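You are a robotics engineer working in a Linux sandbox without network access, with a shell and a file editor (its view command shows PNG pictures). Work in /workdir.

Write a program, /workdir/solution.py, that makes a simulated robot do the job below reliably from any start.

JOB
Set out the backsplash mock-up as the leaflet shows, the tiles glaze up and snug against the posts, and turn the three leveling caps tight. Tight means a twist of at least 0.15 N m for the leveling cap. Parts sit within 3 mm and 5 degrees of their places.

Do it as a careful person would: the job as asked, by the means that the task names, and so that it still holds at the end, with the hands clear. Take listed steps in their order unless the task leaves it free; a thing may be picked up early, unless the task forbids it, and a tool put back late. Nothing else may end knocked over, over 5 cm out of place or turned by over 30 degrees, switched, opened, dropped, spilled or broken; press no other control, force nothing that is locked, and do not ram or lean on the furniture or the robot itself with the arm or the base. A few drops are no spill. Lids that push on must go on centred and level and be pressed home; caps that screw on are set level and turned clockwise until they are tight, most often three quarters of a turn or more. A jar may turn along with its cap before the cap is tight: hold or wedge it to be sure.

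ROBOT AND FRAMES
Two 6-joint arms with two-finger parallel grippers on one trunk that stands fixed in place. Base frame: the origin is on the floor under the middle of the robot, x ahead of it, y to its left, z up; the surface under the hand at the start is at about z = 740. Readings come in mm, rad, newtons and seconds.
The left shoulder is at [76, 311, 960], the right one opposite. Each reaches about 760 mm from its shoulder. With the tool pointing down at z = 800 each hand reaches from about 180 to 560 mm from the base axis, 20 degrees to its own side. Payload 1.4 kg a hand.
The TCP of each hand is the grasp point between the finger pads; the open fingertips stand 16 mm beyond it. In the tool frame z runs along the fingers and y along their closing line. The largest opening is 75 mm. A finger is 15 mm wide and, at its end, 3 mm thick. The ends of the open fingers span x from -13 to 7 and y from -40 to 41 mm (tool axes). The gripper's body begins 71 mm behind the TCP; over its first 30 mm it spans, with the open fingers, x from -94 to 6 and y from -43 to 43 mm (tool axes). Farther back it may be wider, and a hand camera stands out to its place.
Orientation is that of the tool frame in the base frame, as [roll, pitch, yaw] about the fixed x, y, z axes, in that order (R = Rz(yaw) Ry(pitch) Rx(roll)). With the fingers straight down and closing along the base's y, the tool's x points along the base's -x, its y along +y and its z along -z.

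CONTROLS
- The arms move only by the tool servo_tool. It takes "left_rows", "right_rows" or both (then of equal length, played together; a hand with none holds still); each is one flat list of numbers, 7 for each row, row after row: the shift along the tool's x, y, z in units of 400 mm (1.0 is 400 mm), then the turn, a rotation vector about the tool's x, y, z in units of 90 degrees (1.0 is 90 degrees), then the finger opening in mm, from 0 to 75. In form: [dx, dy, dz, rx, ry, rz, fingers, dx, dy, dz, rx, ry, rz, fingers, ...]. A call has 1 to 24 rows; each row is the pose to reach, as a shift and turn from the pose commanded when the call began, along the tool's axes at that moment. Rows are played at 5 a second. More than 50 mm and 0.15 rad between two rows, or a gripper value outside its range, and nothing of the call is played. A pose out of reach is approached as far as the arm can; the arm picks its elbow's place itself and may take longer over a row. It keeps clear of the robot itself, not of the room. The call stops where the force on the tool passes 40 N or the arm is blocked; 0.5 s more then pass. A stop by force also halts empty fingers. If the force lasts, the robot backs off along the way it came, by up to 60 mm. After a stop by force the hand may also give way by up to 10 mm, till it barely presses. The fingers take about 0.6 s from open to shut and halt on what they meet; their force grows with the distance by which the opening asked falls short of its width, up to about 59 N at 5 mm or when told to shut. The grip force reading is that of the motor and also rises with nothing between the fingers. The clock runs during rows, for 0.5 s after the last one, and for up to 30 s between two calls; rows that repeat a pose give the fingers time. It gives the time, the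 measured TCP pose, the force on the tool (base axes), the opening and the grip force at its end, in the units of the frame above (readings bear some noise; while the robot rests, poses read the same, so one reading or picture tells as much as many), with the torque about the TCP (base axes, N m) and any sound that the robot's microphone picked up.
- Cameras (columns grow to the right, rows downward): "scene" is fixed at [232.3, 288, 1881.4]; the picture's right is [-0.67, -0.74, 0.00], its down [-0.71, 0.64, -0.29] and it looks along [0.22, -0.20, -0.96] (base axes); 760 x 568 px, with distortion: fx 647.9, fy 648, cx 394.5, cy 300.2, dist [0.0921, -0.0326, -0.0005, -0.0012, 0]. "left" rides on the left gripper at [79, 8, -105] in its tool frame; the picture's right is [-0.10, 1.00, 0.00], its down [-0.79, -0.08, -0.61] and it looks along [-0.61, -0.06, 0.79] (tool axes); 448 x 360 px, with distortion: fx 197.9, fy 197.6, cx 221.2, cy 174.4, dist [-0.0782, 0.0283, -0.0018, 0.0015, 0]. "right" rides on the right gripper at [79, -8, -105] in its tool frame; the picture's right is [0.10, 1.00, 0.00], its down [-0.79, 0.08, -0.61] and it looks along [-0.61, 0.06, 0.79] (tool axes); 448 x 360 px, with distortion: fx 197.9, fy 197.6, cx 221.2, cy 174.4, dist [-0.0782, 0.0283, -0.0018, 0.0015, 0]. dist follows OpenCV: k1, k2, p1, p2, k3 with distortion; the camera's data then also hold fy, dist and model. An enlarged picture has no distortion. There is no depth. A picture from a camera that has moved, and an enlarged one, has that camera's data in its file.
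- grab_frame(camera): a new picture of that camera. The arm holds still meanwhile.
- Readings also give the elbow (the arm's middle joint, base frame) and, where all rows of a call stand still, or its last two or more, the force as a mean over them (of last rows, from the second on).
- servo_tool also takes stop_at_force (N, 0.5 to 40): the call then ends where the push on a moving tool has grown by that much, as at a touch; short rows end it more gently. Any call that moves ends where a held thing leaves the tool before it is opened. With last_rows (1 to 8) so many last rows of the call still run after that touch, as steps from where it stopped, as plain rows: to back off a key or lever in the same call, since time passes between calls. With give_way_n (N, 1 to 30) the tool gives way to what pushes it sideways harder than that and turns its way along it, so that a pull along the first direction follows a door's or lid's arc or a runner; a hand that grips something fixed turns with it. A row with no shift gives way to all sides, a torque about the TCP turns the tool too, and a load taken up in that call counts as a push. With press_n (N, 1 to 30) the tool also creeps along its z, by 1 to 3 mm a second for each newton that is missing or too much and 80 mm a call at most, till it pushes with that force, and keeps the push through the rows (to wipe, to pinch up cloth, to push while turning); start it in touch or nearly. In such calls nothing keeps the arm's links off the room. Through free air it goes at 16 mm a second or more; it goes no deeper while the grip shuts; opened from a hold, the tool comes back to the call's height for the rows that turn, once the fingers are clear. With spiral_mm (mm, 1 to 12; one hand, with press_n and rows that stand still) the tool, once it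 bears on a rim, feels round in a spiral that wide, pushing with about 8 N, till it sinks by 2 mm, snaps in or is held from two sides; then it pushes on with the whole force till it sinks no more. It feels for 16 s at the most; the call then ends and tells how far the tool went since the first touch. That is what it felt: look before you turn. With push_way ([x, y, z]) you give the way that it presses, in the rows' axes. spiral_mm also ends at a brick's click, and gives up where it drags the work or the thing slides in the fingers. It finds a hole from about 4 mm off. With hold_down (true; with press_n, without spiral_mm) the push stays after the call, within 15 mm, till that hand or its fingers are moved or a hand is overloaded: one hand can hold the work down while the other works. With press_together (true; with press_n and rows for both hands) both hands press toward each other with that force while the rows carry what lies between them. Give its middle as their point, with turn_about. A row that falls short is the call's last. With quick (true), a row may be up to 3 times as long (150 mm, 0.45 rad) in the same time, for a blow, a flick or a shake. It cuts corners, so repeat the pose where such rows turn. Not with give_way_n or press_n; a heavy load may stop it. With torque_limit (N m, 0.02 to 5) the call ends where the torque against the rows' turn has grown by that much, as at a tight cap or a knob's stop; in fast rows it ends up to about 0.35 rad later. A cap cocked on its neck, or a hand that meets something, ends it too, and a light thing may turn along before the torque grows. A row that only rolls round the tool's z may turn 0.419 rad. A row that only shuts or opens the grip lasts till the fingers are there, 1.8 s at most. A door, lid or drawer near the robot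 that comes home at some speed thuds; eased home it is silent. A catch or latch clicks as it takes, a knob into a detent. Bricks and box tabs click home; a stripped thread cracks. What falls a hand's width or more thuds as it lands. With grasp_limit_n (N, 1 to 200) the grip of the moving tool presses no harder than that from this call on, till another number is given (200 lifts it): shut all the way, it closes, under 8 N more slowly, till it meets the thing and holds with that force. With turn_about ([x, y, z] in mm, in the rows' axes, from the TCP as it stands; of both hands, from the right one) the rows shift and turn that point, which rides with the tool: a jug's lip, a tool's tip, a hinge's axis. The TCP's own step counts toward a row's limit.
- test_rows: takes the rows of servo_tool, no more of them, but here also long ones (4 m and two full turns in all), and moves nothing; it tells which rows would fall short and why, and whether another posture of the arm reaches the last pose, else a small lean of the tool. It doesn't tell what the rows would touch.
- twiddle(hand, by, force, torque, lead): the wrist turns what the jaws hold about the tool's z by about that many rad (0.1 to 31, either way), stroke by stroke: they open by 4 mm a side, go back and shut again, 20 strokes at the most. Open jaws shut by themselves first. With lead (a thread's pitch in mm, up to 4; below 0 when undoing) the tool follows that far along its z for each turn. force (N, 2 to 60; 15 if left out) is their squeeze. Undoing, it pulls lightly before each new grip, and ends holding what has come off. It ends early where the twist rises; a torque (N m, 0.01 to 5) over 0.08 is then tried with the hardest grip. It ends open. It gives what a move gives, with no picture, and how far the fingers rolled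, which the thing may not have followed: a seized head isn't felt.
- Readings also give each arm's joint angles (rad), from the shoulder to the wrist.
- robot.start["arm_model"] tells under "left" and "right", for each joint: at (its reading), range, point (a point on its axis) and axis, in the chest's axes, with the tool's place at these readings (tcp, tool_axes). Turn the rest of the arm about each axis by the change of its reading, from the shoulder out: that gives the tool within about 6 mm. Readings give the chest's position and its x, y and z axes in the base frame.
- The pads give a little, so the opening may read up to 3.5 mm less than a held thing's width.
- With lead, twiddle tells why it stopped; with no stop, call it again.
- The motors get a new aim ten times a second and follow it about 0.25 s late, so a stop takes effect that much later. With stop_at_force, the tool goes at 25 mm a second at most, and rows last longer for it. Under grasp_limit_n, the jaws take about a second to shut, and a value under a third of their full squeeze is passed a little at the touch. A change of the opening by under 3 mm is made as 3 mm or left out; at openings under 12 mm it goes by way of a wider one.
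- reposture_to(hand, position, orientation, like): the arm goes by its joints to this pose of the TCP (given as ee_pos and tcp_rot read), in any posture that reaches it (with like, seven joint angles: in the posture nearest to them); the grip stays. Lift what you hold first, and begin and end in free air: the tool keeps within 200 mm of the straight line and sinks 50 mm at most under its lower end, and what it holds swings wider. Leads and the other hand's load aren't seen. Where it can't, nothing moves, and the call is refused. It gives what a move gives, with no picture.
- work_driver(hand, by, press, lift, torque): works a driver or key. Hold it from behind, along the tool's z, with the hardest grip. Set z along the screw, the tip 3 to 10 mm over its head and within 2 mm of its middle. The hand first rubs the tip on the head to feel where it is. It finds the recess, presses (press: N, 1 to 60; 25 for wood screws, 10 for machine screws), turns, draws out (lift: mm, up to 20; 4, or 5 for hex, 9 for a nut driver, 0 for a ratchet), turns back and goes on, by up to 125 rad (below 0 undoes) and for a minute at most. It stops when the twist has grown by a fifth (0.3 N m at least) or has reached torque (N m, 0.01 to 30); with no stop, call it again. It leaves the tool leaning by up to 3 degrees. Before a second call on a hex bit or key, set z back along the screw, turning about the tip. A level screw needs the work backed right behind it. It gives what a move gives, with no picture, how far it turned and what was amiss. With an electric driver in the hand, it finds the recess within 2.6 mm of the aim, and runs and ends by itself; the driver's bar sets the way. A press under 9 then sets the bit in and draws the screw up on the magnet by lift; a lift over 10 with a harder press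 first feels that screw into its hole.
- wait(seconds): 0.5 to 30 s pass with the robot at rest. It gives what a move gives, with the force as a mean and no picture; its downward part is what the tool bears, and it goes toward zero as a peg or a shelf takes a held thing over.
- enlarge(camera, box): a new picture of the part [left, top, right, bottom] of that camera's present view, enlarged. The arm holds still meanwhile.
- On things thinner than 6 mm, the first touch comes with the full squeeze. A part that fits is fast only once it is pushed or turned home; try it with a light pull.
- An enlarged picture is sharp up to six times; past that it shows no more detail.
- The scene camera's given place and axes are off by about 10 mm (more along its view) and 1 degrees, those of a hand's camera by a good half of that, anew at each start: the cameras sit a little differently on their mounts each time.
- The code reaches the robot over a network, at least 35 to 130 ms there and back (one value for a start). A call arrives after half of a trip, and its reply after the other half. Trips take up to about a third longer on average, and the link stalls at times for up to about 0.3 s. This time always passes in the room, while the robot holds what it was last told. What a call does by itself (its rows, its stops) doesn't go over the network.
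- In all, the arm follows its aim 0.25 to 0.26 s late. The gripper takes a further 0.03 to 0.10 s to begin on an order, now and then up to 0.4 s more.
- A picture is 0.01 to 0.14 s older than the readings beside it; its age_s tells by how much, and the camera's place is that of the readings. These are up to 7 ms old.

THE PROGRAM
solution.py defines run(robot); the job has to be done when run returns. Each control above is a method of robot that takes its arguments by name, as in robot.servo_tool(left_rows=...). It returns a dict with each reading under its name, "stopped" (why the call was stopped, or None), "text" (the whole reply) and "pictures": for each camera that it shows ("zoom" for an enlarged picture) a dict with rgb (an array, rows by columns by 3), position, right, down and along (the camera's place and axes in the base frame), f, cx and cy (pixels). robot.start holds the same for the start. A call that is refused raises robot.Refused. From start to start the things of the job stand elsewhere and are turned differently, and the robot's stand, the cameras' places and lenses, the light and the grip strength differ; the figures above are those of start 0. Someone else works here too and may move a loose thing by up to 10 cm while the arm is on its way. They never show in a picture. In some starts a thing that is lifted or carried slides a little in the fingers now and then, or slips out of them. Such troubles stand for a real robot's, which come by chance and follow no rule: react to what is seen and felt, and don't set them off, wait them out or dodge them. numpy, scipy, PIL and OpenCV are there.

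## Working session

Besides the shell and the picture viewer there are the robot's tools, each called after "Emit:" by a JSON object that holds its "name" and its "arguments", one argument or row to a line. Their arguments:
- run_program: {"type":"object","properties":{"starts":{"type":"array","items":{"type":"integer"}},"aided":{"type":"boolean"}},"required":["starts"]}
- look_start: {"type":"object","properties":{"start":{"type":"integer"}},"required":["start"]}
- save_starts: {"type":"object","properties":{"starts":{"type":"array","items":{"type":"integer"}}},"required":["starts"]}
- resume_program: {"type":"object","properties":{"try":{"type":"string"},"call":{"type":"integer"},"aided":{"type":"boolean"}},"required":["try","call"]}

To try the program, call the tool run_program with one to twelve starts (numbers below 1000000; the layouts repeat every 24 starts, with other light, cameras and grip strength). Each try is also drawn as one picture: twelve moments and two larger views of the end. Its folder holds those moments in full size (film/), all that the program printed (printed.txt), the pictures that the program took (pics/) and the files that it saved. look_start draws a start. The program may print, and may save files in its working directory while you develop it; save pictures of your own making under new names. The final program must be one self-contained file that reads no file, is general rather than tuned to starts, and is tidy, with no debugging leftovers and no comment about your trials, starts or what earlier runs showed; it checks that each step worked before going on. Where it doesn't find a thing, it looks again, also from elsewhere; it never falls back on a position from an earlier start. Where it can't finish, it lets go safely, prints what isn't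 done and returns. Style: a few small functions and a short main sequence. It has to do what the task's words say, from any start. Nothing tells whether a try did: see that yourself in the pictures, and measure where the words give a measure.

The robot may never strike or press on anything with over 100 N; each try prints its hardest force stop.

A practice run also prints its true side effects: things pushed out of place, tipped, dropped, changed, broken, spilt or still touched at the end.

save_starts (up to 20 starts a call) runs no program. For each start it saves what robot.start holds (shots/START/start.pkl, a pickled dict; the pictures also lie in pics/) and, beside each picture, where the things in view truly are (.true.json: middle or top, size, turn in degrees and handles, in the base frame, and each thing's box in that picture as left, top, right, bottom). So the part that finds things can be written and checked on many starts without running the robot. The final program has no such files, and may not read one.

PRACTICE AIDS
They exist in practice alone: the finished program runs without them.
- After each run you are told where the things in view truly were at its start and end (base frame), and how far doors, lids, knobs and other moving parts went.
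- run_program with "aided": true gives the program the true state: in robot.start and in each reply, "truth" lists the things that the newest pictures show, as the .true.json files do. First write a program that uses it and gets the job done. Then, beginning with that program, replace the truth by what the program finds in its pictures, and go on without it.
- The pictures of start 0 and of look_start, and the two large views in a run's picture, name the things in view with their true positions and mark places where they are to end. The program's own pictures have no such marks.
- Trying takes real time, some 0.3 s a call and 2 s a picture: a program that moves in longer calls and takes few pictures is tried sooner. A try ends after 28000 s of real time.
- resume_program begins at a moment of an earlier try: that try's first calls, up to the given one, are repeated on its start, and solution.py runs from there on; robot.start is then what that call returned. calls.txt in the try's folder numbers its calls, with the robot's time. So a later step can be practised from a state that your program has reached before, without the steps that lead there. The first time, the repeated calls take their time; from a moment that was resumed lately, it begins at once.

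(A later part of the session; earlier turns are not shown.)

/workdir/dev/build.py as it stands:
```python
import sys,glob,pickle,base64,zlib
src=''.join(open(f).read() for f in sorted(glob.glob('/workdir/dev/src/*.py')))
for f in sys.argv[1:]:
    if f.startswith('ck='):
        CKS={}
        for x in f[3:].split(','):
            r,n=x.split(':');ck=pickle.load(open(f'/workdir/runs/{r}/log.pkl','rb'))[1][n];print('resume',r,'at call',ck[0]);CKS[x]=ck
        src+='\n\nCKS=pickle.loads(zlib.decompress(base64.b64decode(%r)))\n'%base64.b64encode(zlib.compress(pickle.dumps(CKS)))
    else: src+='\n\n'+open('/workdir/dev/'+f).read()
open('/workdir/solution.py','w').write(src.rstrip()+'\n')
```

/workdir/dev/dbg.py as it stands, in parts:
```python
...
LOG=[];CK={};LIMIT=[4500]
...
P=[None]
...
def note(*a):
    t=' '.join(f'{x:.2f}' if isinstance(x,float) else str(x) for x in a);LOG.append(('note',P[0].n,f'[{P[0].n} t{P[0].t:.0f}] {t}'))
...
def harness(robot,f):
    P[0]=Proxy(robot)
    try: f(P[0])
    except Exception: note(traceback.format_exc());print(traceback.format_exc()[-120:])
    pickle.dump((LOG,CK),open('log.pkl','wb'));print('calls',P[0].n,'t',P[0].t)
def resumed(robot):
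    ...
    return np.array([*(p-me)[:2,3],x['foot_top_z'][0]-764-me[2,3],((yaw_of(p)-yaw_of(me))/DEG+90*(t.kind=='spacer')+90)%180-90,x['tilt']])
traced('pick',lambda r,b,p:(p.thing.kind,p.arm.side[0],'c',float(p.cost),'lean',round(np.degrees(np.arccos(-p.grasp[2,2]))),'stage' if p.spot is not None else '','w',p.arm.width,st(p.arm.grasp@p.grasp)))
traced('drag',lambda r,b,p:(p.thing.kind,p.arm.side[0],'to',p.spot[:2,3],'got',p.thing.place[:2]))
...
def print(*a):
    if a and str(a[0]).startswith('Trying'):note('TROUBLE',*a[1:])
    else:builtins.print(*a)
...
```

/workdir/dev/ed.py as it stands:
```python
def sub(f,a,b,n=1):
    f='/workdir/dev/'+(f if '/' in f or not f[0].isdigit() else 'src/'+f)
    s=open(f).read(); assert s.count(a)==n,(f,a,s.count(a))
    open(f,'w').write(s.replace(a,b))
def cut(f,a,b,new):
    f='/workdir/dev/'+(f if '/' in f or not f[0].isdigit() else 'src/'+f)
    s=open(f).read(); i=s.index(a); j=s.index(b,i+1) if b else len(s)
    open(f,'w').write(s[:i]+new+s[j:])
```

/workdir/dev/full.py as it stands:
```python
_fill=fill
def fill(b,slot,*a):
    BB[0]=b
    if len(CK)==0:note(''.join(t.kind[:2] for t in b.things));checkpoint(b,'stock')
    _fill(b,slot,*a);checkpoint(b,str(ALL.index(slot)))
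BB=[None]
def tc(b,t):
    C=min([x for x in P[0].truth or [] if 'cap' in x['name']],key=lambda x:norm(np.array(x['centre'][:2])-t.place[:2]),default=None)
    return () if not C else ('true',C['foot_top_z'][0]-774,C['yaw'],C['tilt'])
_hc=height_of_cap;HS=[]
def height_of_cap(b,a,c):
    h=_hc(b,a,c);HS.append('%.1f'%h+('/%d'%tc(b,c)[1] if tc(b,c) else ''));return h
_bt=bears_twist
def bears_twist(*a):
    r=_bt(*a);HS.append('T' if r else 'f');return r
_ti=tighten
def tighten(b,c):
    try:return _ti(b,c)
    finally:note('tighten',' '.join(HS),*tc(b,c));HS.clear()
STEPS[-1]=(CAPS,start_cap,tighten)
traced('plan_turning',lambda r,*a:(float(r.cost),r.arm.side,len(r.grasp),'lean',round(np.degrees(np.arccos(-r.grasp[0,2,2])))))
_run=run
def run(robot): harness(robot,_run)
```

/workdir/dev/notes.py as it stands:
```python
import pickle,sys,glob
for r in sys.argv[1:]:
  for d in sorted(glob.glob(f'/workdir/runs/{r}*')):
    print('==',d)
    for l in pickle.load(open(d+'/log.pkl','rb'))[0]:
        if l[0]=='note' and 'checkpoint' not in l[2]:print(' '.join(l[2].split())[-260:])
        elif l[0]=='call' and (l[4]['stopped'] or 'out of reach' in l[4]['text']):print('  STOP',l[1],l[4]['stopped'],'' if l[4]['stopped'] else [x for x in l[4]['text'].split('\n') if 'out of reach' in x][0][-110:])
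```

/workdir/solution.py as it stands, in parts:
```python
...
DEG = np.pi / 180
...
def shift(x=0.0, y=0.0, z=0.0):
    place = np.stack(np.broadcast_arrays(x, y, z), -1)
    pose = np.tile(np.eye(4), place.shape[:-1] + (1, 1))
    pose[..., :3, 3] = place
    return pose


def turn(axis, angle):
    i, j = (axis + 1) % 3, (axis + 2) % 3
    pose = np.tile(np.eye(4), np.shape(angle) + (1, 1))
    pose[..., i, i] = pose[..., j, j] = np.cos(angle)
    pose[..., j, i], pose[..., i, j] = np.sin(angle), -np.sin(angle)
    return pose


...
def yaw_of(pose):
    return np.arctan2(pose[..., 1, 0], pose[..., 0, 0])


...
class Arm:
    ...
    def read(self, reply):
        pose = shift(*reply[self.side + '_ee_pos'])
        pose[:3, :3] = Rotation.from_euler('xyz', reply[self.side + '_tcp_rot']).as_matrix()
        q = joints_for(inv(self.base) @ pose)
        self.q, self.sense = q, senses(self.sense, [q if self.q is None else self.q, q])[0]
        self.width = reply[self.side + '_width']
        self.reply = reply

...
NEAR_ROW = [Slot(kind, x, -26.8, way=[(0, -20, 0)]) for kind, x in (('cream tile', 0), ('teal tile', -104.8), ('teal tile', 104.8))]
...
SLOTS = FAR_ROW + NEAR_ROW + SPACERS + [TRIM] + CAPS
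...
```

```bash
cd /workdir/dev; python3 - <<'E'
from ed import *
sub('dbg.py',"'w',p.arm.width,","'w',p.arm.width,('exp %d'%(48+2*(abs(p.grasp[1,1])>.7)) if p.thing.kind=='half tile' else ''),")
sub('dbg.py',"    pickle.dump((LOG,CK)","""    try: final(robot)
    except Exception: note(traceback.format_exc())
    pickle.dump((LOG,CK)""")
open('dbg.py','a').write('''
def final(robot):
    T=robot.grab_frame(camera='scene').get('truth')
    if not T:return
    B=[x for x in T if 'board' in x['name']][0];B=shift(*B['centre'][:2],764)@turn(Z,B['yaw']*DEG);out=[]
    N={'teal tile':'teal sub','cream tile':'cream sub','half tile':'half','spacer':'spacer','trim':'trim','cap':'cap'}
    for s in SLOTS:
        C=[x for x in T if N[s.kind] in x['name']]
        if not C:out.append(s.kind[:2]+' ?');continue
        x=min(C,key=lambda x:norm((inv(B)@shift(*x['centre']))[:2,3]-s.seat[:2,3]));p=inv(B)@shift(*x['centre'])@turn(Z,x['yaw']*DEG)
        d=(p-s.seat)[:2,3]+(np.array([.8*np.sign(s.seat[0,3]),0]) if s in NEAR_ROW else 0)
        out.append(s.kind[:2]+(' --' if norm(d)>20 else ' %.1f,%.1f,z%d'%(*d,x['foot_top_z'][0]-764)+('' if s.kind=='cap' else ',%d'%round((yaw_of(p)/DEG+90)%180-90))+(' t%d'%x['tilt'] if x['tilt'] else '')))
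    LOG.append(('final',P[0].n,' | '.join(out)))
''')
sub('notes.py',"        elif l[0]=='call'","        elif l[0]=='final':print('FINAL',l[2])\n        elif l[0]=='call'")
E
cat > nt.sh <<'E'
#!/bin/bash
# short notes: hides the routine lines
python3 /workdir/dev/notes.py "$@" | grep -vE "pick (teal|cream|cap|trim|spacer).* c [01]\.[0-9]* lean [0-9]* w" | cut -c1-${W:-330}
E
chmod +x nt.sh; python3 build.py dbg.py full.py; python3 -c "import ast;ast.parse(open('/workdir/solution.py').read())"
```

```text
(no output)
```

Emit:
{"name": "run_program", "arguments": {
  "starts": [2,5,6,7],
  "aided": true
}}

```text
start 2: the program ran to its end; ended at 908 s after 456 calls; force stops 0; side effects: none; picture: runs/033_start2/film.png
truly, at the start (base frame, mm): tile mock-up board middle [468.0, -120.0, 769.0], turned -90.0 degrees; cream half tile middle [557.0, -482.0, 745.0], turned -92.0 degrees; teal subway tile middle [311.0, 109.0, 745.0], turned 104.0 degrees; teal subway tile middle [474.0, 283.0, 745.0], turned 130.0 degrees; cream half tile middle [457.0, -454.0, 745.0], turned -92.0 degrees; teal subway tile middle [604.0, 217.0, 745.0], turned 57.0 degrees; cream subway tile middle [460.0, 145.0, 745.0], turned -119.0 degrees; teal subway tile middle [280.0, 292.0, 745.0], turned 140.0 degrees; joint spacer middle [266.0, -288.0, 752.0], turned 54.0 degrees; joint spacer middle [732.0, -482.0, 752.0], turned -59.0 degrees; edge trim middle [636.0, -259.0, 745.0], turned -96.0 degrees; leveling cap middle [250.0, -224.0, 757.0], turned 5.0 degrees; leveling cap middle [283.0, -368.0, 757.0], turned 31.0 degrees; leveling cap middle [359.0, -487.0, 757.0], turned -165.0 degrees
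truly, at the end (base frame, mm): tile mock-up board middle [469.0, -120.0, 769.0], turned -90.0 degrees; cream half tile middle [496.0, -250.0, 769.0], turned 90.0 degrees; teal subway tile middle [495.0, -68.0, 769.0], turned 90.0 degrees; teal subway tile middle [496.0, -172.0, 769.0], turned 90.0 degrees; cream half tile middle [495.0, 10.0, 769.0], turned 90.0 degrees; teal subway tile middle [442.0, -14.0, 769.0], turned -90.0 degrees; cream subway tile middle [442.0, -121.0, 769.0], turned 90.0 degrees; teal subway tile middle [442.0, -226.0, 769.0], turned -90.0 degrees; joint spacer middle [440.0, -174.0, 778.0], turned 91.0 degrees; joint spacer middle [428.0, -74.0, 784.0], turned -106.0 degrees; edge trim middle [636.0, -259.0, 745.0], turned -96.0 degrees; leveling cap middle [250.0, -224.0, 757.0], turned 5.0 degrees; leveling cap middle [283.0, -368.0, 757.0], turned 31.0 degrees; leveling cap middle [359.0, -487.0, 757.0], turned -165.0 degrees
Stopped: the spacer at (-52, -30) on the board is not in place.  Not done: the spacer at (-52, -30) on the board; the trim at (0, -60) on the board; the cap at (0, 0) on the board; the cap at (-104, 0) on the board; the cap at (104, 0) on the board.
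calls 455 t 908.3

start 5: the program ran to its end; ended at 2257 s after 1085 calls; force stops 0; side effects: none; picture: runs/033_start5/film.png
truly, at the start (base frame, mm): tile mock-up board middle [474.0, -83.0, 769.0], turned -88.0 degrees; cream half tile middle [629.0, -455.0, 745.0], turned -82.0 degrees; teal subway tile middle [263.0, 140.0, 745.0], turned -10.0 degrees; teal subway tile middle [379.0, 369.0, 745.0], turned -96.0 degrees; cream half tile middle [426.0, -478.0, 745.0], turned 171.0 degrees; teal subway tile middle [617.0, 221.0, 745.0], turned 89.0 degrees; cream subway tile middle [516.0, 201.0, 745.0], turned -143.0 degrees; teal subway tile middle [347.0, 231.0, 745.0], turned 157.0 degrees; joint spacer middle [400.0, -556.0, 752.0], turned 64.0 degrees; joint spacer middle [516.0, -436.0, 752.0], turned -85.0 degrees; edge trim middle [611.0, -67.0, 745.0], turned -82.0 degrees; leveling cap middle [410.0, -310.0, 757.0], turned -162.0 degrees; leveling cap middle [283.0, -268.0, 757.0], turned -22.0 degrees; leveling cap middle [423.0, -400.0, 757.0], turned -11.0 degrees
truly, at the end (base frame, mm): tile mock-up board middle [473.0, -83.0, 769.0], turned -88.0 degrees; cream half tile middle [504.0, -213.0, 769.0], turned 92.0 degrees; teal subway tile middle [502.0, -135.0, 769.0], turned -88.0 degrees; teal subway tile middle [498.0, -31.0, 769.0], turned 92.0 degrees; cream half tile middle [496.0, 47.0, 769.0], turned -88.0 degrees; teal subway tile middle [449.0, -191.0, 769.0], turned -88.0 degrees; cream subway tile middle [446.0, -82.0, 769.0], turned 89.0 degrees; teal subway tile middle [443.0, 22.0, 769.0], turned 92.0 degrees; joint spacer middle [445.0, -137.0, 778.0], turned 96.0 degrees; joint spacer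 middle [442.0, -29.0, 778.0], turned -88.0 degrees; edge trim middle [412.0, -85.0, 774.0], turned -89.0 degrees; leveling cap middle [470.0, 21.0, 791.0], turned 150.0 degrees; leveling cap middle [476.0, -187.0, 791.0], turned 70.0 degrees; leveling cap middle [473.0, -83.0, 791.0], turned 78.0 degrees
calls 1084 t 2256.4

start 6: the program ran to its end; ended at 973 s after 496 calls; force stops 0; side effects: none; picture: runs/033_start6/film.png
truly, at the start (base frame, mm): tile mock-up board middle [460.0, 73.0, 769.0], turned -89.0 degrees; cream half tile middle [531.0, -298.0, 745.0], turned 142.0 degrees; teal subway tile middle [280.0, 293.0, 745.0], turned 122.0 degrees; teal subway tile middle [343.0, 448.0, 745.0], turned 136.0 degrees; cream half tile middle [442.0, -373.0, 745.0], turned -71.0 degrees; teal subway tile middle [621.0, 325.0, 745.0], turned 141.0 degrees; cream subway tile middle [476.0, 377.0, 745.0], turned -84.0 degrees; teal subway tile middle [468.0, 556.0, 745.0], turned -91.0 degrees; joint spacer middle [650.0, -244.0, 752.0], turned -73.0 degrees; joint spacer middle [337.0, -131.0, 752.0], turned 137.0 degrees; edge trim middle [653.0, 54.0, 745.0], turned -88.0 degrees; leveling cap middle [313.0, -31.0, 757.0], turned -121.0 degrees; leveling cap middle [272.0, -132.0, 757.0], turned 114.0 degrees; leveling cap middle [297.0, -275.0, 757.0], turned -62.0 degrees
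truly, at the end (base frame, mm): tile mock-up board middle [461.0, 73.0, 769.0], turned -89.0 degrees; cream half tile middle [484.0, 204.0, 769.0], turned -89.0 degrees; teal subway tile middle [431.0, 178.0, 769.0], turned 91.0 degrees; teal subway tile middle [486.0, 126.0, 769.0], turned 91.0 degrees; cream half tile middle [491.0, -56.0, 769.0], turned 91.0 degrees; teal subway tile middle [437.0, -33.0, 769.0], turned 92.0 degrees; cream subway tile middle [434.0, 71.0, 769.0], turned 92.0 degrees; teal subway tile middle [489.0, 22.0, 769.0], turned 91.0 degrees; joint spacer middle [429.0, 124.0, 778.0], turned -89.0 degrees; joint spacer middle [434.0, 19.0, 778.0], turned 92.0 degrees; edge trim middle [392.0, 72.0, 771.0], turned -89.0 degrees; leveling cap middle [313.0, -31.0, 757.0], turned -121.0 degrees; leveling cap middle [272.0, -132.0, 757.0], turned 114.0 degrees; leveling cap middle [297.0, -275.0, 757.0], turned -62.0 degrees
Stopped: the trim at (0, -60) on the board is not in place.  Not done: the trim at (0, -60) on the board; the cap at (0, 0) on the board; the cap at (-104, 0) on the board; the cap at (104, 0) on the board.
calls 495 t 973.1

start 7: the program ran to its end; ended at 1098 s after 585 calls; force stops 0; side effects: none; picture: runs/033_start7/film.png
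truly, at the start (base frame, mm): tile mock-up board middle [486.0, -82.0, 769.0], turned -86.0 degrees; cream half tile middle [764.0, -390.0, 745.0], turned -14.0 degrees; teal subway tile middle [311.0, 116.0, 745.0], turned 14.0 degrees; teal subway tile middle [578.0, 372.0, 745.0], turned -85.0 degrees; cream half tile middle [543.0, -455.0, 745.0], turned 1.0 degrees; teal subway tile middle [647.0, 229.0, 745.0], turned -93.0 degrees; cream subway tile middle [443.0, 192.0, 745.0], turned -88.0 degrees; teal subway tile middle [457.0, 329.0, 745.0], turned -55.0 degrees; joint spacer middle [715.0, -258.0, 752.0], turned 172.0 degrees; joint spacer middle [685.0, -315.0, 752.0], turned -103.0 degrees; edge trim middle [642.0, -72.0, 745.0], turned -103.0 degrees; leveling cap middle [386.0, -340.0, 757.0], turned 169.0 degrees; leveling cap middle [466.0, -319.0, 757.0], turned -146.0 degrees; leveling cap middle [403.0, -499.0, 757.0], turned 69.0 degrees
truly, at the end (base frame, mm): tile mock-up board middle [487.0, -82.0, 769.0], turned -86.0 degrees; cream half tile middle [523.0, -210.0, 769.0], turned 94.0 degrees; teal subway tile middle [518.0, -132.0, 769.0], turned 94.0 degrees; teal subway tile middle [453.0, 20.0, 769.0], turned -86.0 degrees; cream half tile middle [504.0, 49.0, 769.0], turned 94.0 degrees; teal subway tile middle [468.0, -190.0, 769.0], turned -86.0 degrees; cream subway tile middle [460.0, -85.0, 769.0], turned -86.0 degrees; teal subway tile middle [510.0, -28.0, 769.0], turned -86.0 degrees; joint spacer middle [454.0, -33.0, 778.0], turned -86.0 degrees; joint spacer middle [461.0, -138.0, 778.0], turned -84.0 degrees; edge trim middle [418.0, -87.0, 771.0], turned -86.0 degrees; leveling cap middle [386.0, -340.0, 757.0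], turned 169.0 degrees; leveling cap middle [466.0, -319.0, 757.0], turned -146.0 degrees; leveling cap middle [403.0, -499.0, 757.0], turned 69.0 degrees
Stopped: the trim at (0, -60) on the board is not in place.  Not done: the trim at (0, -60) on the board; the cap at (0, 0) on the board; the cap at (-104, 0) on the board; the cap at (104, 0) on the board.
calls 584 t 1098.1
```

```bash
cd /workdir/dev; W=200 ./nt.sh 033_start2 033_start6 | grep -v "^\[.*inspect.*(x)" | head -150
```

```text
== /workdir/runs/033_start2
[70 t131] boletetetetecrhahatrspspcacacabl
[105 t206] inspect teal tile [-52. 27.] [-0.1 0.2 0. -0. ] true-me [ 0.1 -0. -0. 0. 0. ]
[115 t231] pick teal tile l c 2.00 lean 5 stage w 49.20 [ 0.9 0. 0.6 0. -0.2 0. ]
[147 t300] inspect teal tile [52. 27.] [-0.2 0.5 0.2 -0.5] true-me [ 0.2 -0.3 -0.2 0.5 0. ]
[158 t322] pick half tile r c 0.55 lean 30 w 49.00 exp 50 [-0.1 0. -0.7 0. 0.4 0. ]
[175 t353] inspect half tile [-130. 27.] [-0.3 -0.1 0. -0.1] true-me [ 0.1 0.3 -0. 0.1 0. ]
[181 t367] pick half tile r c 0.46 lean 15 w 49.00 exp 50 [ 0.8 -0. -1.7 -0. 0.2 0. ]
[195 t395] inspect half tile [130. 27.] [ 0.2 0.1 0.2 -0.3] true-me [-0. 0.1 -0.2 0.3 0. ]
[223 t454] inspect cream tile [ 0. -27.] [ -0.1 -21.8 -0.1 -0.3] true-me [ 0.1 -0.4 0.1 0.3 0. ]
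[230 t467] push_home 0.00
[233 t471] inspect cream tile [ 0. -27.] [ 0.6 0.1 -0.1 0. ] true-me [ 0.4 -0.3 0.1 -0. 0. ]
[245 t502] held True [-2.5 0.5 -0.2 -0.1 -0.5 0.2]
[256 t515] inspect teal tile [-105. -27.] [ 1.6 -19.2 -0.1 -0.3] true-me [ 1.2 -1. 0.1 0.3 0. ]
[267 t539] held True [-0.1 0.2 1.5 0.9 2.7 0.1]
[276 t549] inspect teal tile [-105. -27.] [ -1.6 -19.4 -0.1 0. ] true-me [-0.6 0.2 0.1 -0. 0. ]
[284 t562] held False [ 0. -0. 0. -0. -0. 0.]
[289 t572] held True [ 0.9 -0.2 -0.1 0.3 1.7 -0.2]
[298 t581] inspect teal tile [-105. -27.] [ -1.3 -18.6 -0.1 -0.3] true-me [ 0.1 -0.6 0.1 0.3 0. ]
[307 t596] held True [-0.4 0. 1.6 0.6 2.4 0.1]
[316 t607] inspect teal tile [-105. -27.] [ -1. -19.3 -0.1 -0.3] true-me [-0.2 0.1 0.1 0.3 0. ]
[323 t619] push_home 0.00
[326 t622] inspect teal tile [-105. -27.] [-0.6 0.3 0.1 -0. ] true-me [-0.6 -0.5 -0.1 0. 0. ]
[336 t646] pick teal tile l c 2.58 lean 5 stage w 49.20 [ 0.9 0. 1.1 0. -0.2 0. ]
[354 t691] held True [ 0.7 0.2 -1.4 -0.4 -5.6 0.1]
[366 t708] inspect teal tile [105. -27.] [ 0.7 -19.6 -0.3 0.1] true-me [ 0.5 -0.6 0.3 -0.1 0. ]
[372 t720] push_home 0.00
[375 t725] inspect teal tile [105. -27.] [ 1. 0.8 0.1 -0. ] true-me [ 0.2 -1. -0.1 0. 0. ]
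[390 t758] find_joint [50.5 56. ]
[397 t768] lower_into 4.37 [ 52.8 -30.7 5.6] [-0.4 -0.1 -0. ]
[402 t774] inspect spacer [ 52. -30.] [0.9 1.8 0. 1. ] true-me [ 0.8 -0.8 0.3 -0. 0. ]
[412 t796] pick spacer r c 5.56 lean 55 w 10.80 [ 1.5 -0. -0.1 0. 0.2 -0. ]
[416 t804] held False [ 0. 0. -0. 0. 0. 0.]
[418 t804] find_joint [-57. -50.5]
[427 t819] lower_into 2.26 [-53.2 -29.5 7.7] [-0.6 -0.6 -0.6]
[440 t842] TROUBLE the spacer is not to be seen in its place
[442 t845] examine spacer True [417.2 -76.7] vs exp [11.6 7.5 73.4]
[444 t857] TROUBLE the spacer is not where it was
[451 t881] TROUBLE the spacer is not where it was
[453 t885] examine spacer True [434.8 -81.8] vs exp [-18.3 4.4 43.4]
[453 t885] TROUBLE the spacer is out of reach
[453 t885] TROUBLE the spacer is out of reach
[453 t885] TROUBLE the spacer is out of reach
[453 t885] TROUBLE the spacer is out of reach
[453 t885] TROUBLE the spacer is out of reach
FINAL te 0.0,-0.8,z0,0 | te 0.0,0.2,z0,0 | ha -0.2,-0.8,z0,0 | ha 0.2,0.2,z0,0 | cr 1.0,-0.2,z0,0 | te -2.0,-0.2,z0,0 | te 2.0,-0.2,z0,0 | sp 6.3,-11.0,z4,-16 t41 | sp 1.7,1.0,z2,1 | tr -- | ca -- | c
== /workdir/runs/033_start6
[68 t126] boletetetetecrhahatrspspcacacabl
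[103 t198] inspect teal tile [-52. 27.] [-0.2 0.4 -0. 0.1] true-me [-0.3 -0.3 0. -0.1 0. ]
[114 t225] held True [ 1.4 0.6 1.5 0.3 -2. 0.1]
[126 t246] inspect teal tile [52. 27.] [-1.2 0.5 -0.1 0.1] true-me [ 0.7 -0.2 0.1 -0.1 0. ]
[140 t279] pick half tile r c 2.14 lean 5 stage w 48.80 exp 50 [ 0.8 0. 2. 0. -0.2 0. ]
[155 t314] pick half tile l c 0.14 lean 0 w 49.10 exp 50 [-1.8 0. -0.9 -0. -0.4 0. ]
[172 t345] inspect half tile [-130. 27.] [-0.6 0.2 0.2 -0.1] true-me [-0.2 -0.7 -0.2 0.1 0. ]
  STOP 181 stopped in row 7 (right hand): the held thing left the tool; the commanded pose is now the measured one 
[181 t366] TROUBLE the half tile is not in the fingers
[183 t370] examine half tile True [ 434.8 -372.3] vs exp [ 2.4 0.6 -10.5]
[189 t382] pick half tile r c 0.33 lean 25 w 48.80 exp 50 [-0.9 0. -1.7 0. -0.2 0. ]
[206 t414] inspect half tile [130. 27.] [ 0.4 -0. 0.2 -0.5] true-me [-0.7 1. -0.2 0.5 0. ]
[219 t447] held True [-1.6 -0.1 1. -0.1 -0.7 1.5]
[236 t468] inspect cream tile [ 0. -27.] [ -0.1 -20.8 0.1 -0. ] true-me [ 0.2 -0.4 -0.1 0. 0. ]
[244 t483] push_home 0.00
[247 t487] inspect cream tile [ 0. -27.] [-1.4 0.3 0. -0. ] true-me [-0.1 -0.5 -0. 0. 0. ]
[269 t521] inspect teal tile [-105. -27.] [ -0.3 -20.9 -0.1 -0.2] true-me [ 0.2 -1.5 0.1 0.2 0. ]
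[278 t536] push_home 0.00
[281 t540] inspect teal tile [-105. -27.] [-0.9 0.7 0.1 -0.3] true-me [ 0.2 -1. -0.1 0.3 0. ]
[306 t581] inspect teal tile [105. -27.] [ 0.3 -20.9 -0.1 -0.6] true-me [1.1 0.8 0.1 0.6 0. ]
[315 t598] push_home 0.00
[318 t602] inspect teal tile [105. -27.] [ 0.2 0.7 -0.1 0.3] true-me [-0.5 -0.7 0.1 0.7 0. ]
[335 t642] find_joint [48.5 54.4]
[339 t649] lower_into 7.24 [ 53.4 -31.6 2.7] [-0.6 -0.4 -0.1]
[344 t655] inspect spacer [ 52. -30.] [-0. -0.2 -0. -0.5] true-me [ 0.2 -0.7 0.3 0.5 0. ]
[356 t676] find_joint [-54.6 -51.9]
[362 t686] lower_into 4.94 [-52.4 -30.9 4.9] [-1.3 -0.1 0.1]
[371 t705] inspect spacer [-52. -30.] [ 0.4 0.9 0.1 -0.3] true-me [ 0.3 -2. 0.2 0.3 0. ]
[384 t733] pick trim l c 4.35 lean 46 w 13.00 [-1.9 0. -0. 0. 0.3 -0. ]
[388 t741] held False [-0. 0. 0. -0. -0. -0.]
[393 t750] held False [-0. 0. 0. -0. -0. -0.]
[410 t802] held False [-0. 0. 0. -0. -0. -0.]
[429 t857] held False [-0. 0. 0. -0. -0. -0.]
[450 t896] TROUBLE the trim is not to be seen in its place
[491 t960] TROUBLE the trim is not to be seen in its place
[493 t962] examine trim True [387.1 71.9] vs exp [-2.9 6.8 -0.9]
[493 t962] TROUBLE the trim is out of reach
[493 t962] TROUBLE the trim is out of reach
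[493 t962] TROUBLE the trim is out of reach
[493 t962] TROUBLE the trim is out of reach
[493 t962] TROUBLE the trim is out of reach
[493 t962] TROUBLE the trim is out of reach
FINAL te -0.6,-0.9,z0,0 | te -0.5,0.3,z0,0 | ha -0.8,-1.5,z0,0 | ha -0.3,0.9,z0,0 | cr 1.5,-0.2,z0,1 | te -1.5,-1.4,z0,0 | te 1.6,1.0,z0,1 | sp 0.7,-1.1,z2,0 | sp 1.2,2.1,z2,1 | tr -0.2,-9.0,z0,0 t90 
```

```bash
cd /workdir/dev; W=170 ./nt.sh 033_start7 | tail -42;  W=330 ./nt.sh 033_start5 | tail -42
```

```text
[207 t410] held True [-1.8 0. 0.3 0. -0.2 0.1]
[222 t436] inspect half tile [130. 27.] [ 0.3 -0.6 0.3 -0.2] true-me [ 0.2 1.8 -0.3 0.2 0. ]
[248 t488] inspect cream tile [ 0. -27.] [ 0.5 -19.8 -0. -0.2] true-me [0.3 0.4 0. 0.2 0. ]
[255 t500] push_home 0.00
[258 t504] inspect cream tile [ 0. -27.] [ 1.4 -0.1 -0.1 -0.1] true-me [-0.2 0.7 0.1 0.1 0. ]
[271 t536] pick teal tile l c 2.14 lean 5 w 49.20 [-0.5 0. -0.4 0. 0. -0. ]
[275 t546] held True [ 2.4 -0.7 0.9 -1.7 1.3 0.1]
[291 t564] inspect teal tile [-105. -27.] [ 2.3 -20.3 -0.1 -0.4] true-me [ 0.9 -0.9 0.1 0.4 0. ]
[313 t595] inspect teal tile [-105. -27.] [ 1.7 -18.2 -0.1 0.1] true-me [ 0.7 -0. 0.1 -0.1 0. ]
[336 t627] inspect teal tile [-105. -27.] [ 0.5 -20.1 -0.1 -0.1] true-me [0.8 0. 0.1 0.1 0. ]
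[343 t639] push_home 0.00
[346 t642] inspect teal tile [-105. -27.] [-0.2 0.5 -0. -0.1] true-me [ 0.8 -1.5 0. 0.1 0. ]
[358 t671] drag teal tile l to [551.8 250.6] got [548.6 251.3]
[371 t698] pick teal tile l c 2.40 lean 40 w 49.00 [-0.2 0. -0. -0. -0. 0. ]
[389 t736] inspect teal tile [105. -27.] [ 0.2 -18.6 -0.2 0. ] true-me [ 0.1 -0.1 0.2 -0. 0. ]
[397 t752] push_home 0.00
[400 t757] inspect teal tile [105. -27.] [-0.1 0.3 -0.1 -0.8] true-me [ 0.7 0.1 0.1 -0.2 0. ]
[404 t766] examine spacer True [ 672. -328.] vs exp [ 7. -2. 165.9]
[414 t782] find_joint [51.8 55.2]
[423 t796] lower_into 7.00 [ 53.8 -31.3 2.9] [-0.7 -1. -0. ]
[429 t803] inspect spacer [ 52. -30.] [1.4 0.6 0.1 1.2] true-me [ 0.3 -0.4 0.2 0.8 0. ]
[432 t811] TROUBLE the spacer is not where it was
[444 t835] pick spacer r c 2.57 lean 40 w 16.70 [ 3. -0. 1.9 -0. 0.3 0. ]
[448 t844] held True [-0. -0.2 -1.9 -0.3 0.1 0.2]
[450 t844] find_joint [-55.2 -49. ]
[454 t850] lower_into 4.19 [-52.5 -30.5 5.9] [-0.1 0.6 0.3]
[459 t856] inspect spacer [-52. -30.] [ 1.4 0.8 -0.1 -0.9] true-me [ 0.7 -0.4 0.4 0.9 0. ]
[463 t864] TROUBLE the trim is not where it was
[475 t880] examine trim False [633.2 -83.8] vs exp [0. 0. 0.]
[498 t921] look_again [('trim', array([ 646., -144.]))]
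[506 t938] pick trim r c 2.11 lean 46 w 13.00 [ 2.3 -0. 0.2 0. 0.6 0. ]
[508 t942] held False [ 0. 0. 0. 0. -0. 0.]
[513 t951] held False [ 0. 0. 0. 0. -0. 0.]
[544 t1028] TROUBLE the trim is not to be seen in its place
[548 t1033] TROUBLE the trim is not where it was
[580 t1086] TROUBLE the trim is not to be seen in its place
[582 t1088] examine trim True [405.2 -98.6] vs exp [0.6 8.4 0.6]
[582 t1088] TROUBLE the trim is out of reach
[582 t1088] TROUBLE the trim is out of reach
[582 t1088] TROUBLE the trim is out of reach
[582 t1088] TROUBLE the trim is out of reach
FINAL te -0.3,-0.1,z0,0 | te 0.0,0.6,z0,0 | ha 0.3,-0.7,z0,0 | ha 0.4,0.2,z0,0 | cr 1.1,-0.3,z0,0 | te -0.1,-0.0,z0,0 | te 2.4,0.3,z0,0 | sp 1.1,0.5,z2,0 | sp 1.7,0.2,z2,
[400 t750] push_home 0.00
[403 t754] inspect cream tile [ 0. -27.] [ 1.9 0.1 0. -0.1] true-me [ 0.1 -0.4 -0. 0.1 0. ]
[414 t774] drag cream tile r to [421.6 -83.5] got [413.7 -87.6]
[443 t815] inspect cream tile [ 0. -27.] [ -0.5 -20.3 0. -0.1] true-me [-0.2 -0.9 -0. 0.1 0. ]
[449 t826] push_home 0.00
[452 t830] inspect cream tile [ 0. -27.] [ 0.3 0.9 0. -0.2] true-me [ 0.8 -1.2 -0. 0.2 0. ]
[462 t853] held False [0. 0. 0. 0. 0. 0.]
[473 t867] inspect teal tile [-105. -27.] [ -1. -20.3 -0.2 0. ] true-me [-0. -1.2 0.2 -0. 0. ]
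[480 t879] push_home 0.00
[483 t882] inspect teal tile [-105. -27.] [-1.5 0.9 -0.1 0.1] true-me [ 0.3 -0.4 0.1 -0.1 0. ]
[492 t903] drag teal tile l to [531.5 224.5] got [522.3 227.5]
[494 t908] examine teal tile True [528.9 229.6] vs exp [ 2.1 -6.6 0.1]
[504 t930] held True [-2.7 0.2 0.5 -0.4 -0. -0.1]
[523 t962] inspect teal tile [105. -27.] [ -5.8 -17. 0. 0.4] true-me [-0.4 -0.6 -0. -0.4 0. ]
[546 t1005] inspect teal tile [105. -27.] [ 0.1 -19.7 -0. -0.2] true-me [-0.5 -0.2 0. 0.2 0. ]
[552 t1017] push_home 0.00
[555 t1021] inspect teal tile [105. -27.] [ 1.6 0.3 0.1 -0.5] true-me [-0.3 -0.2 -0.1 -0.5 0. ]
[572 t1054] find_joint [50.3 56. ]
[582 t1068] lower_into 4.04 [ 53.2 -29.2 6. ] [ 0.1 -0.3 0. ]
[587 t1073] inspect spacer [ 52. -30.] [0.4 1.7 0.1 2.7] true-me [ 0.3 -0.6 0.2 0.3 0. ]
[601 t1096] find_joint [-56.3 -49.7]
[609 t1108] lower_into 6.00 [-53.6 -29.9 4. ] [-0.9 0.5 0. ]
[614 t1114] inspect spacer [-52. -30.] [-2.3 1. -0. -0.4] true-me [ 0.5 -0.2 0.3 0.4 0. ]
[623 t1133] pick trim r c 2.36 lean 46 w 13.00 [ 1.5 0. -1.5 0. 0.3 0. ]
[625 t1136] held False [ 0. 0. 0. 0. -0. 0.]
[630 t1146] held False [ 0. 0. 0. 0. -0. 0.]
[651 t1203] held False [ 0. 0. 0. 0. -0. 0.]
[671 t1259] held False [ 0. 0. 0. 0. -0. 0.]
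[692 t1296] TROUBLE the trim is not to be seen in its place
[699 t1309] TROUBLE the trim is not where it was
[726 t1354] inspect trim [ 0. -60.] [ 1.6 0.1 0. -0.2] true-me [-1.7 -1.1 -0. -0.8 2. ]
[756 t1417] lower_into 10.09 [ 1.4 -3. 23.9] [-1.6 -0.6 -0.5]
[762 t1433] plan_turning 0.95 right 16 lean 10
[857 t1674] tighten 11.2/11 9.7/10 8.5/9 7.5/8 6.3/6 4.9/5 3.7/4 2.2/3 f 1.1/1 f 0.2/0 f 0.0/0 T true 0.00 78.00 0
[876 t1705] lower_into 7.28 [-104. -1.2 26.7] [-0.6 0. -0.1]
[882 t1721] plan_turning 1.56 right 14 lean 35
  STOP 961 stopped in row 21 (right hand): the torque grew by the amount asked; the commanded pose is now the measured one 
[970 t1960] tighten 11.4/11 10.5/10 9.9/9 8.2/8 7.9/7 6.2/6 5.1/5 4.0/4 3.2/3 2.1/2 f 0.7/1 f 0.2/0 T true 0.00 150.00 0
[984 t1989] lower_into 10.05 [105. -2.4 23.9] [-1.3 -0.7 0.5]
[990 t2005] plan_turning 0.75 right 16 lean 0
[1081 t2247] tighten 11.8/11 10.3/10 9.2/9 7.8/8 6.5/6 5.2/5 3.9/4 2.5/3 1.7/1 f 0.0/0 f 0.0/0 T true 0.00 70.00 0
FINAL te 0.9,-0.0,z0,0 | te 1.0,0.4,z0,0 | ha 0.7,0.7,z0,0 | ha 1.2,-0.4,z0,0 | cr -1.9,-0.1,z0,-3 | te -2.0,0.5,z0,0 | te 3.1,-1.0,z0,0 | sp -2.7,0.9,z2,0 | sp 0.7,0.1,z2,4 | tr -0.1,-1.0,z0,-1 t2 | ca -0.0,0.0,z10 | ca -0.0,0.6,z10 | ca 0.0,-0.6,z10
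```

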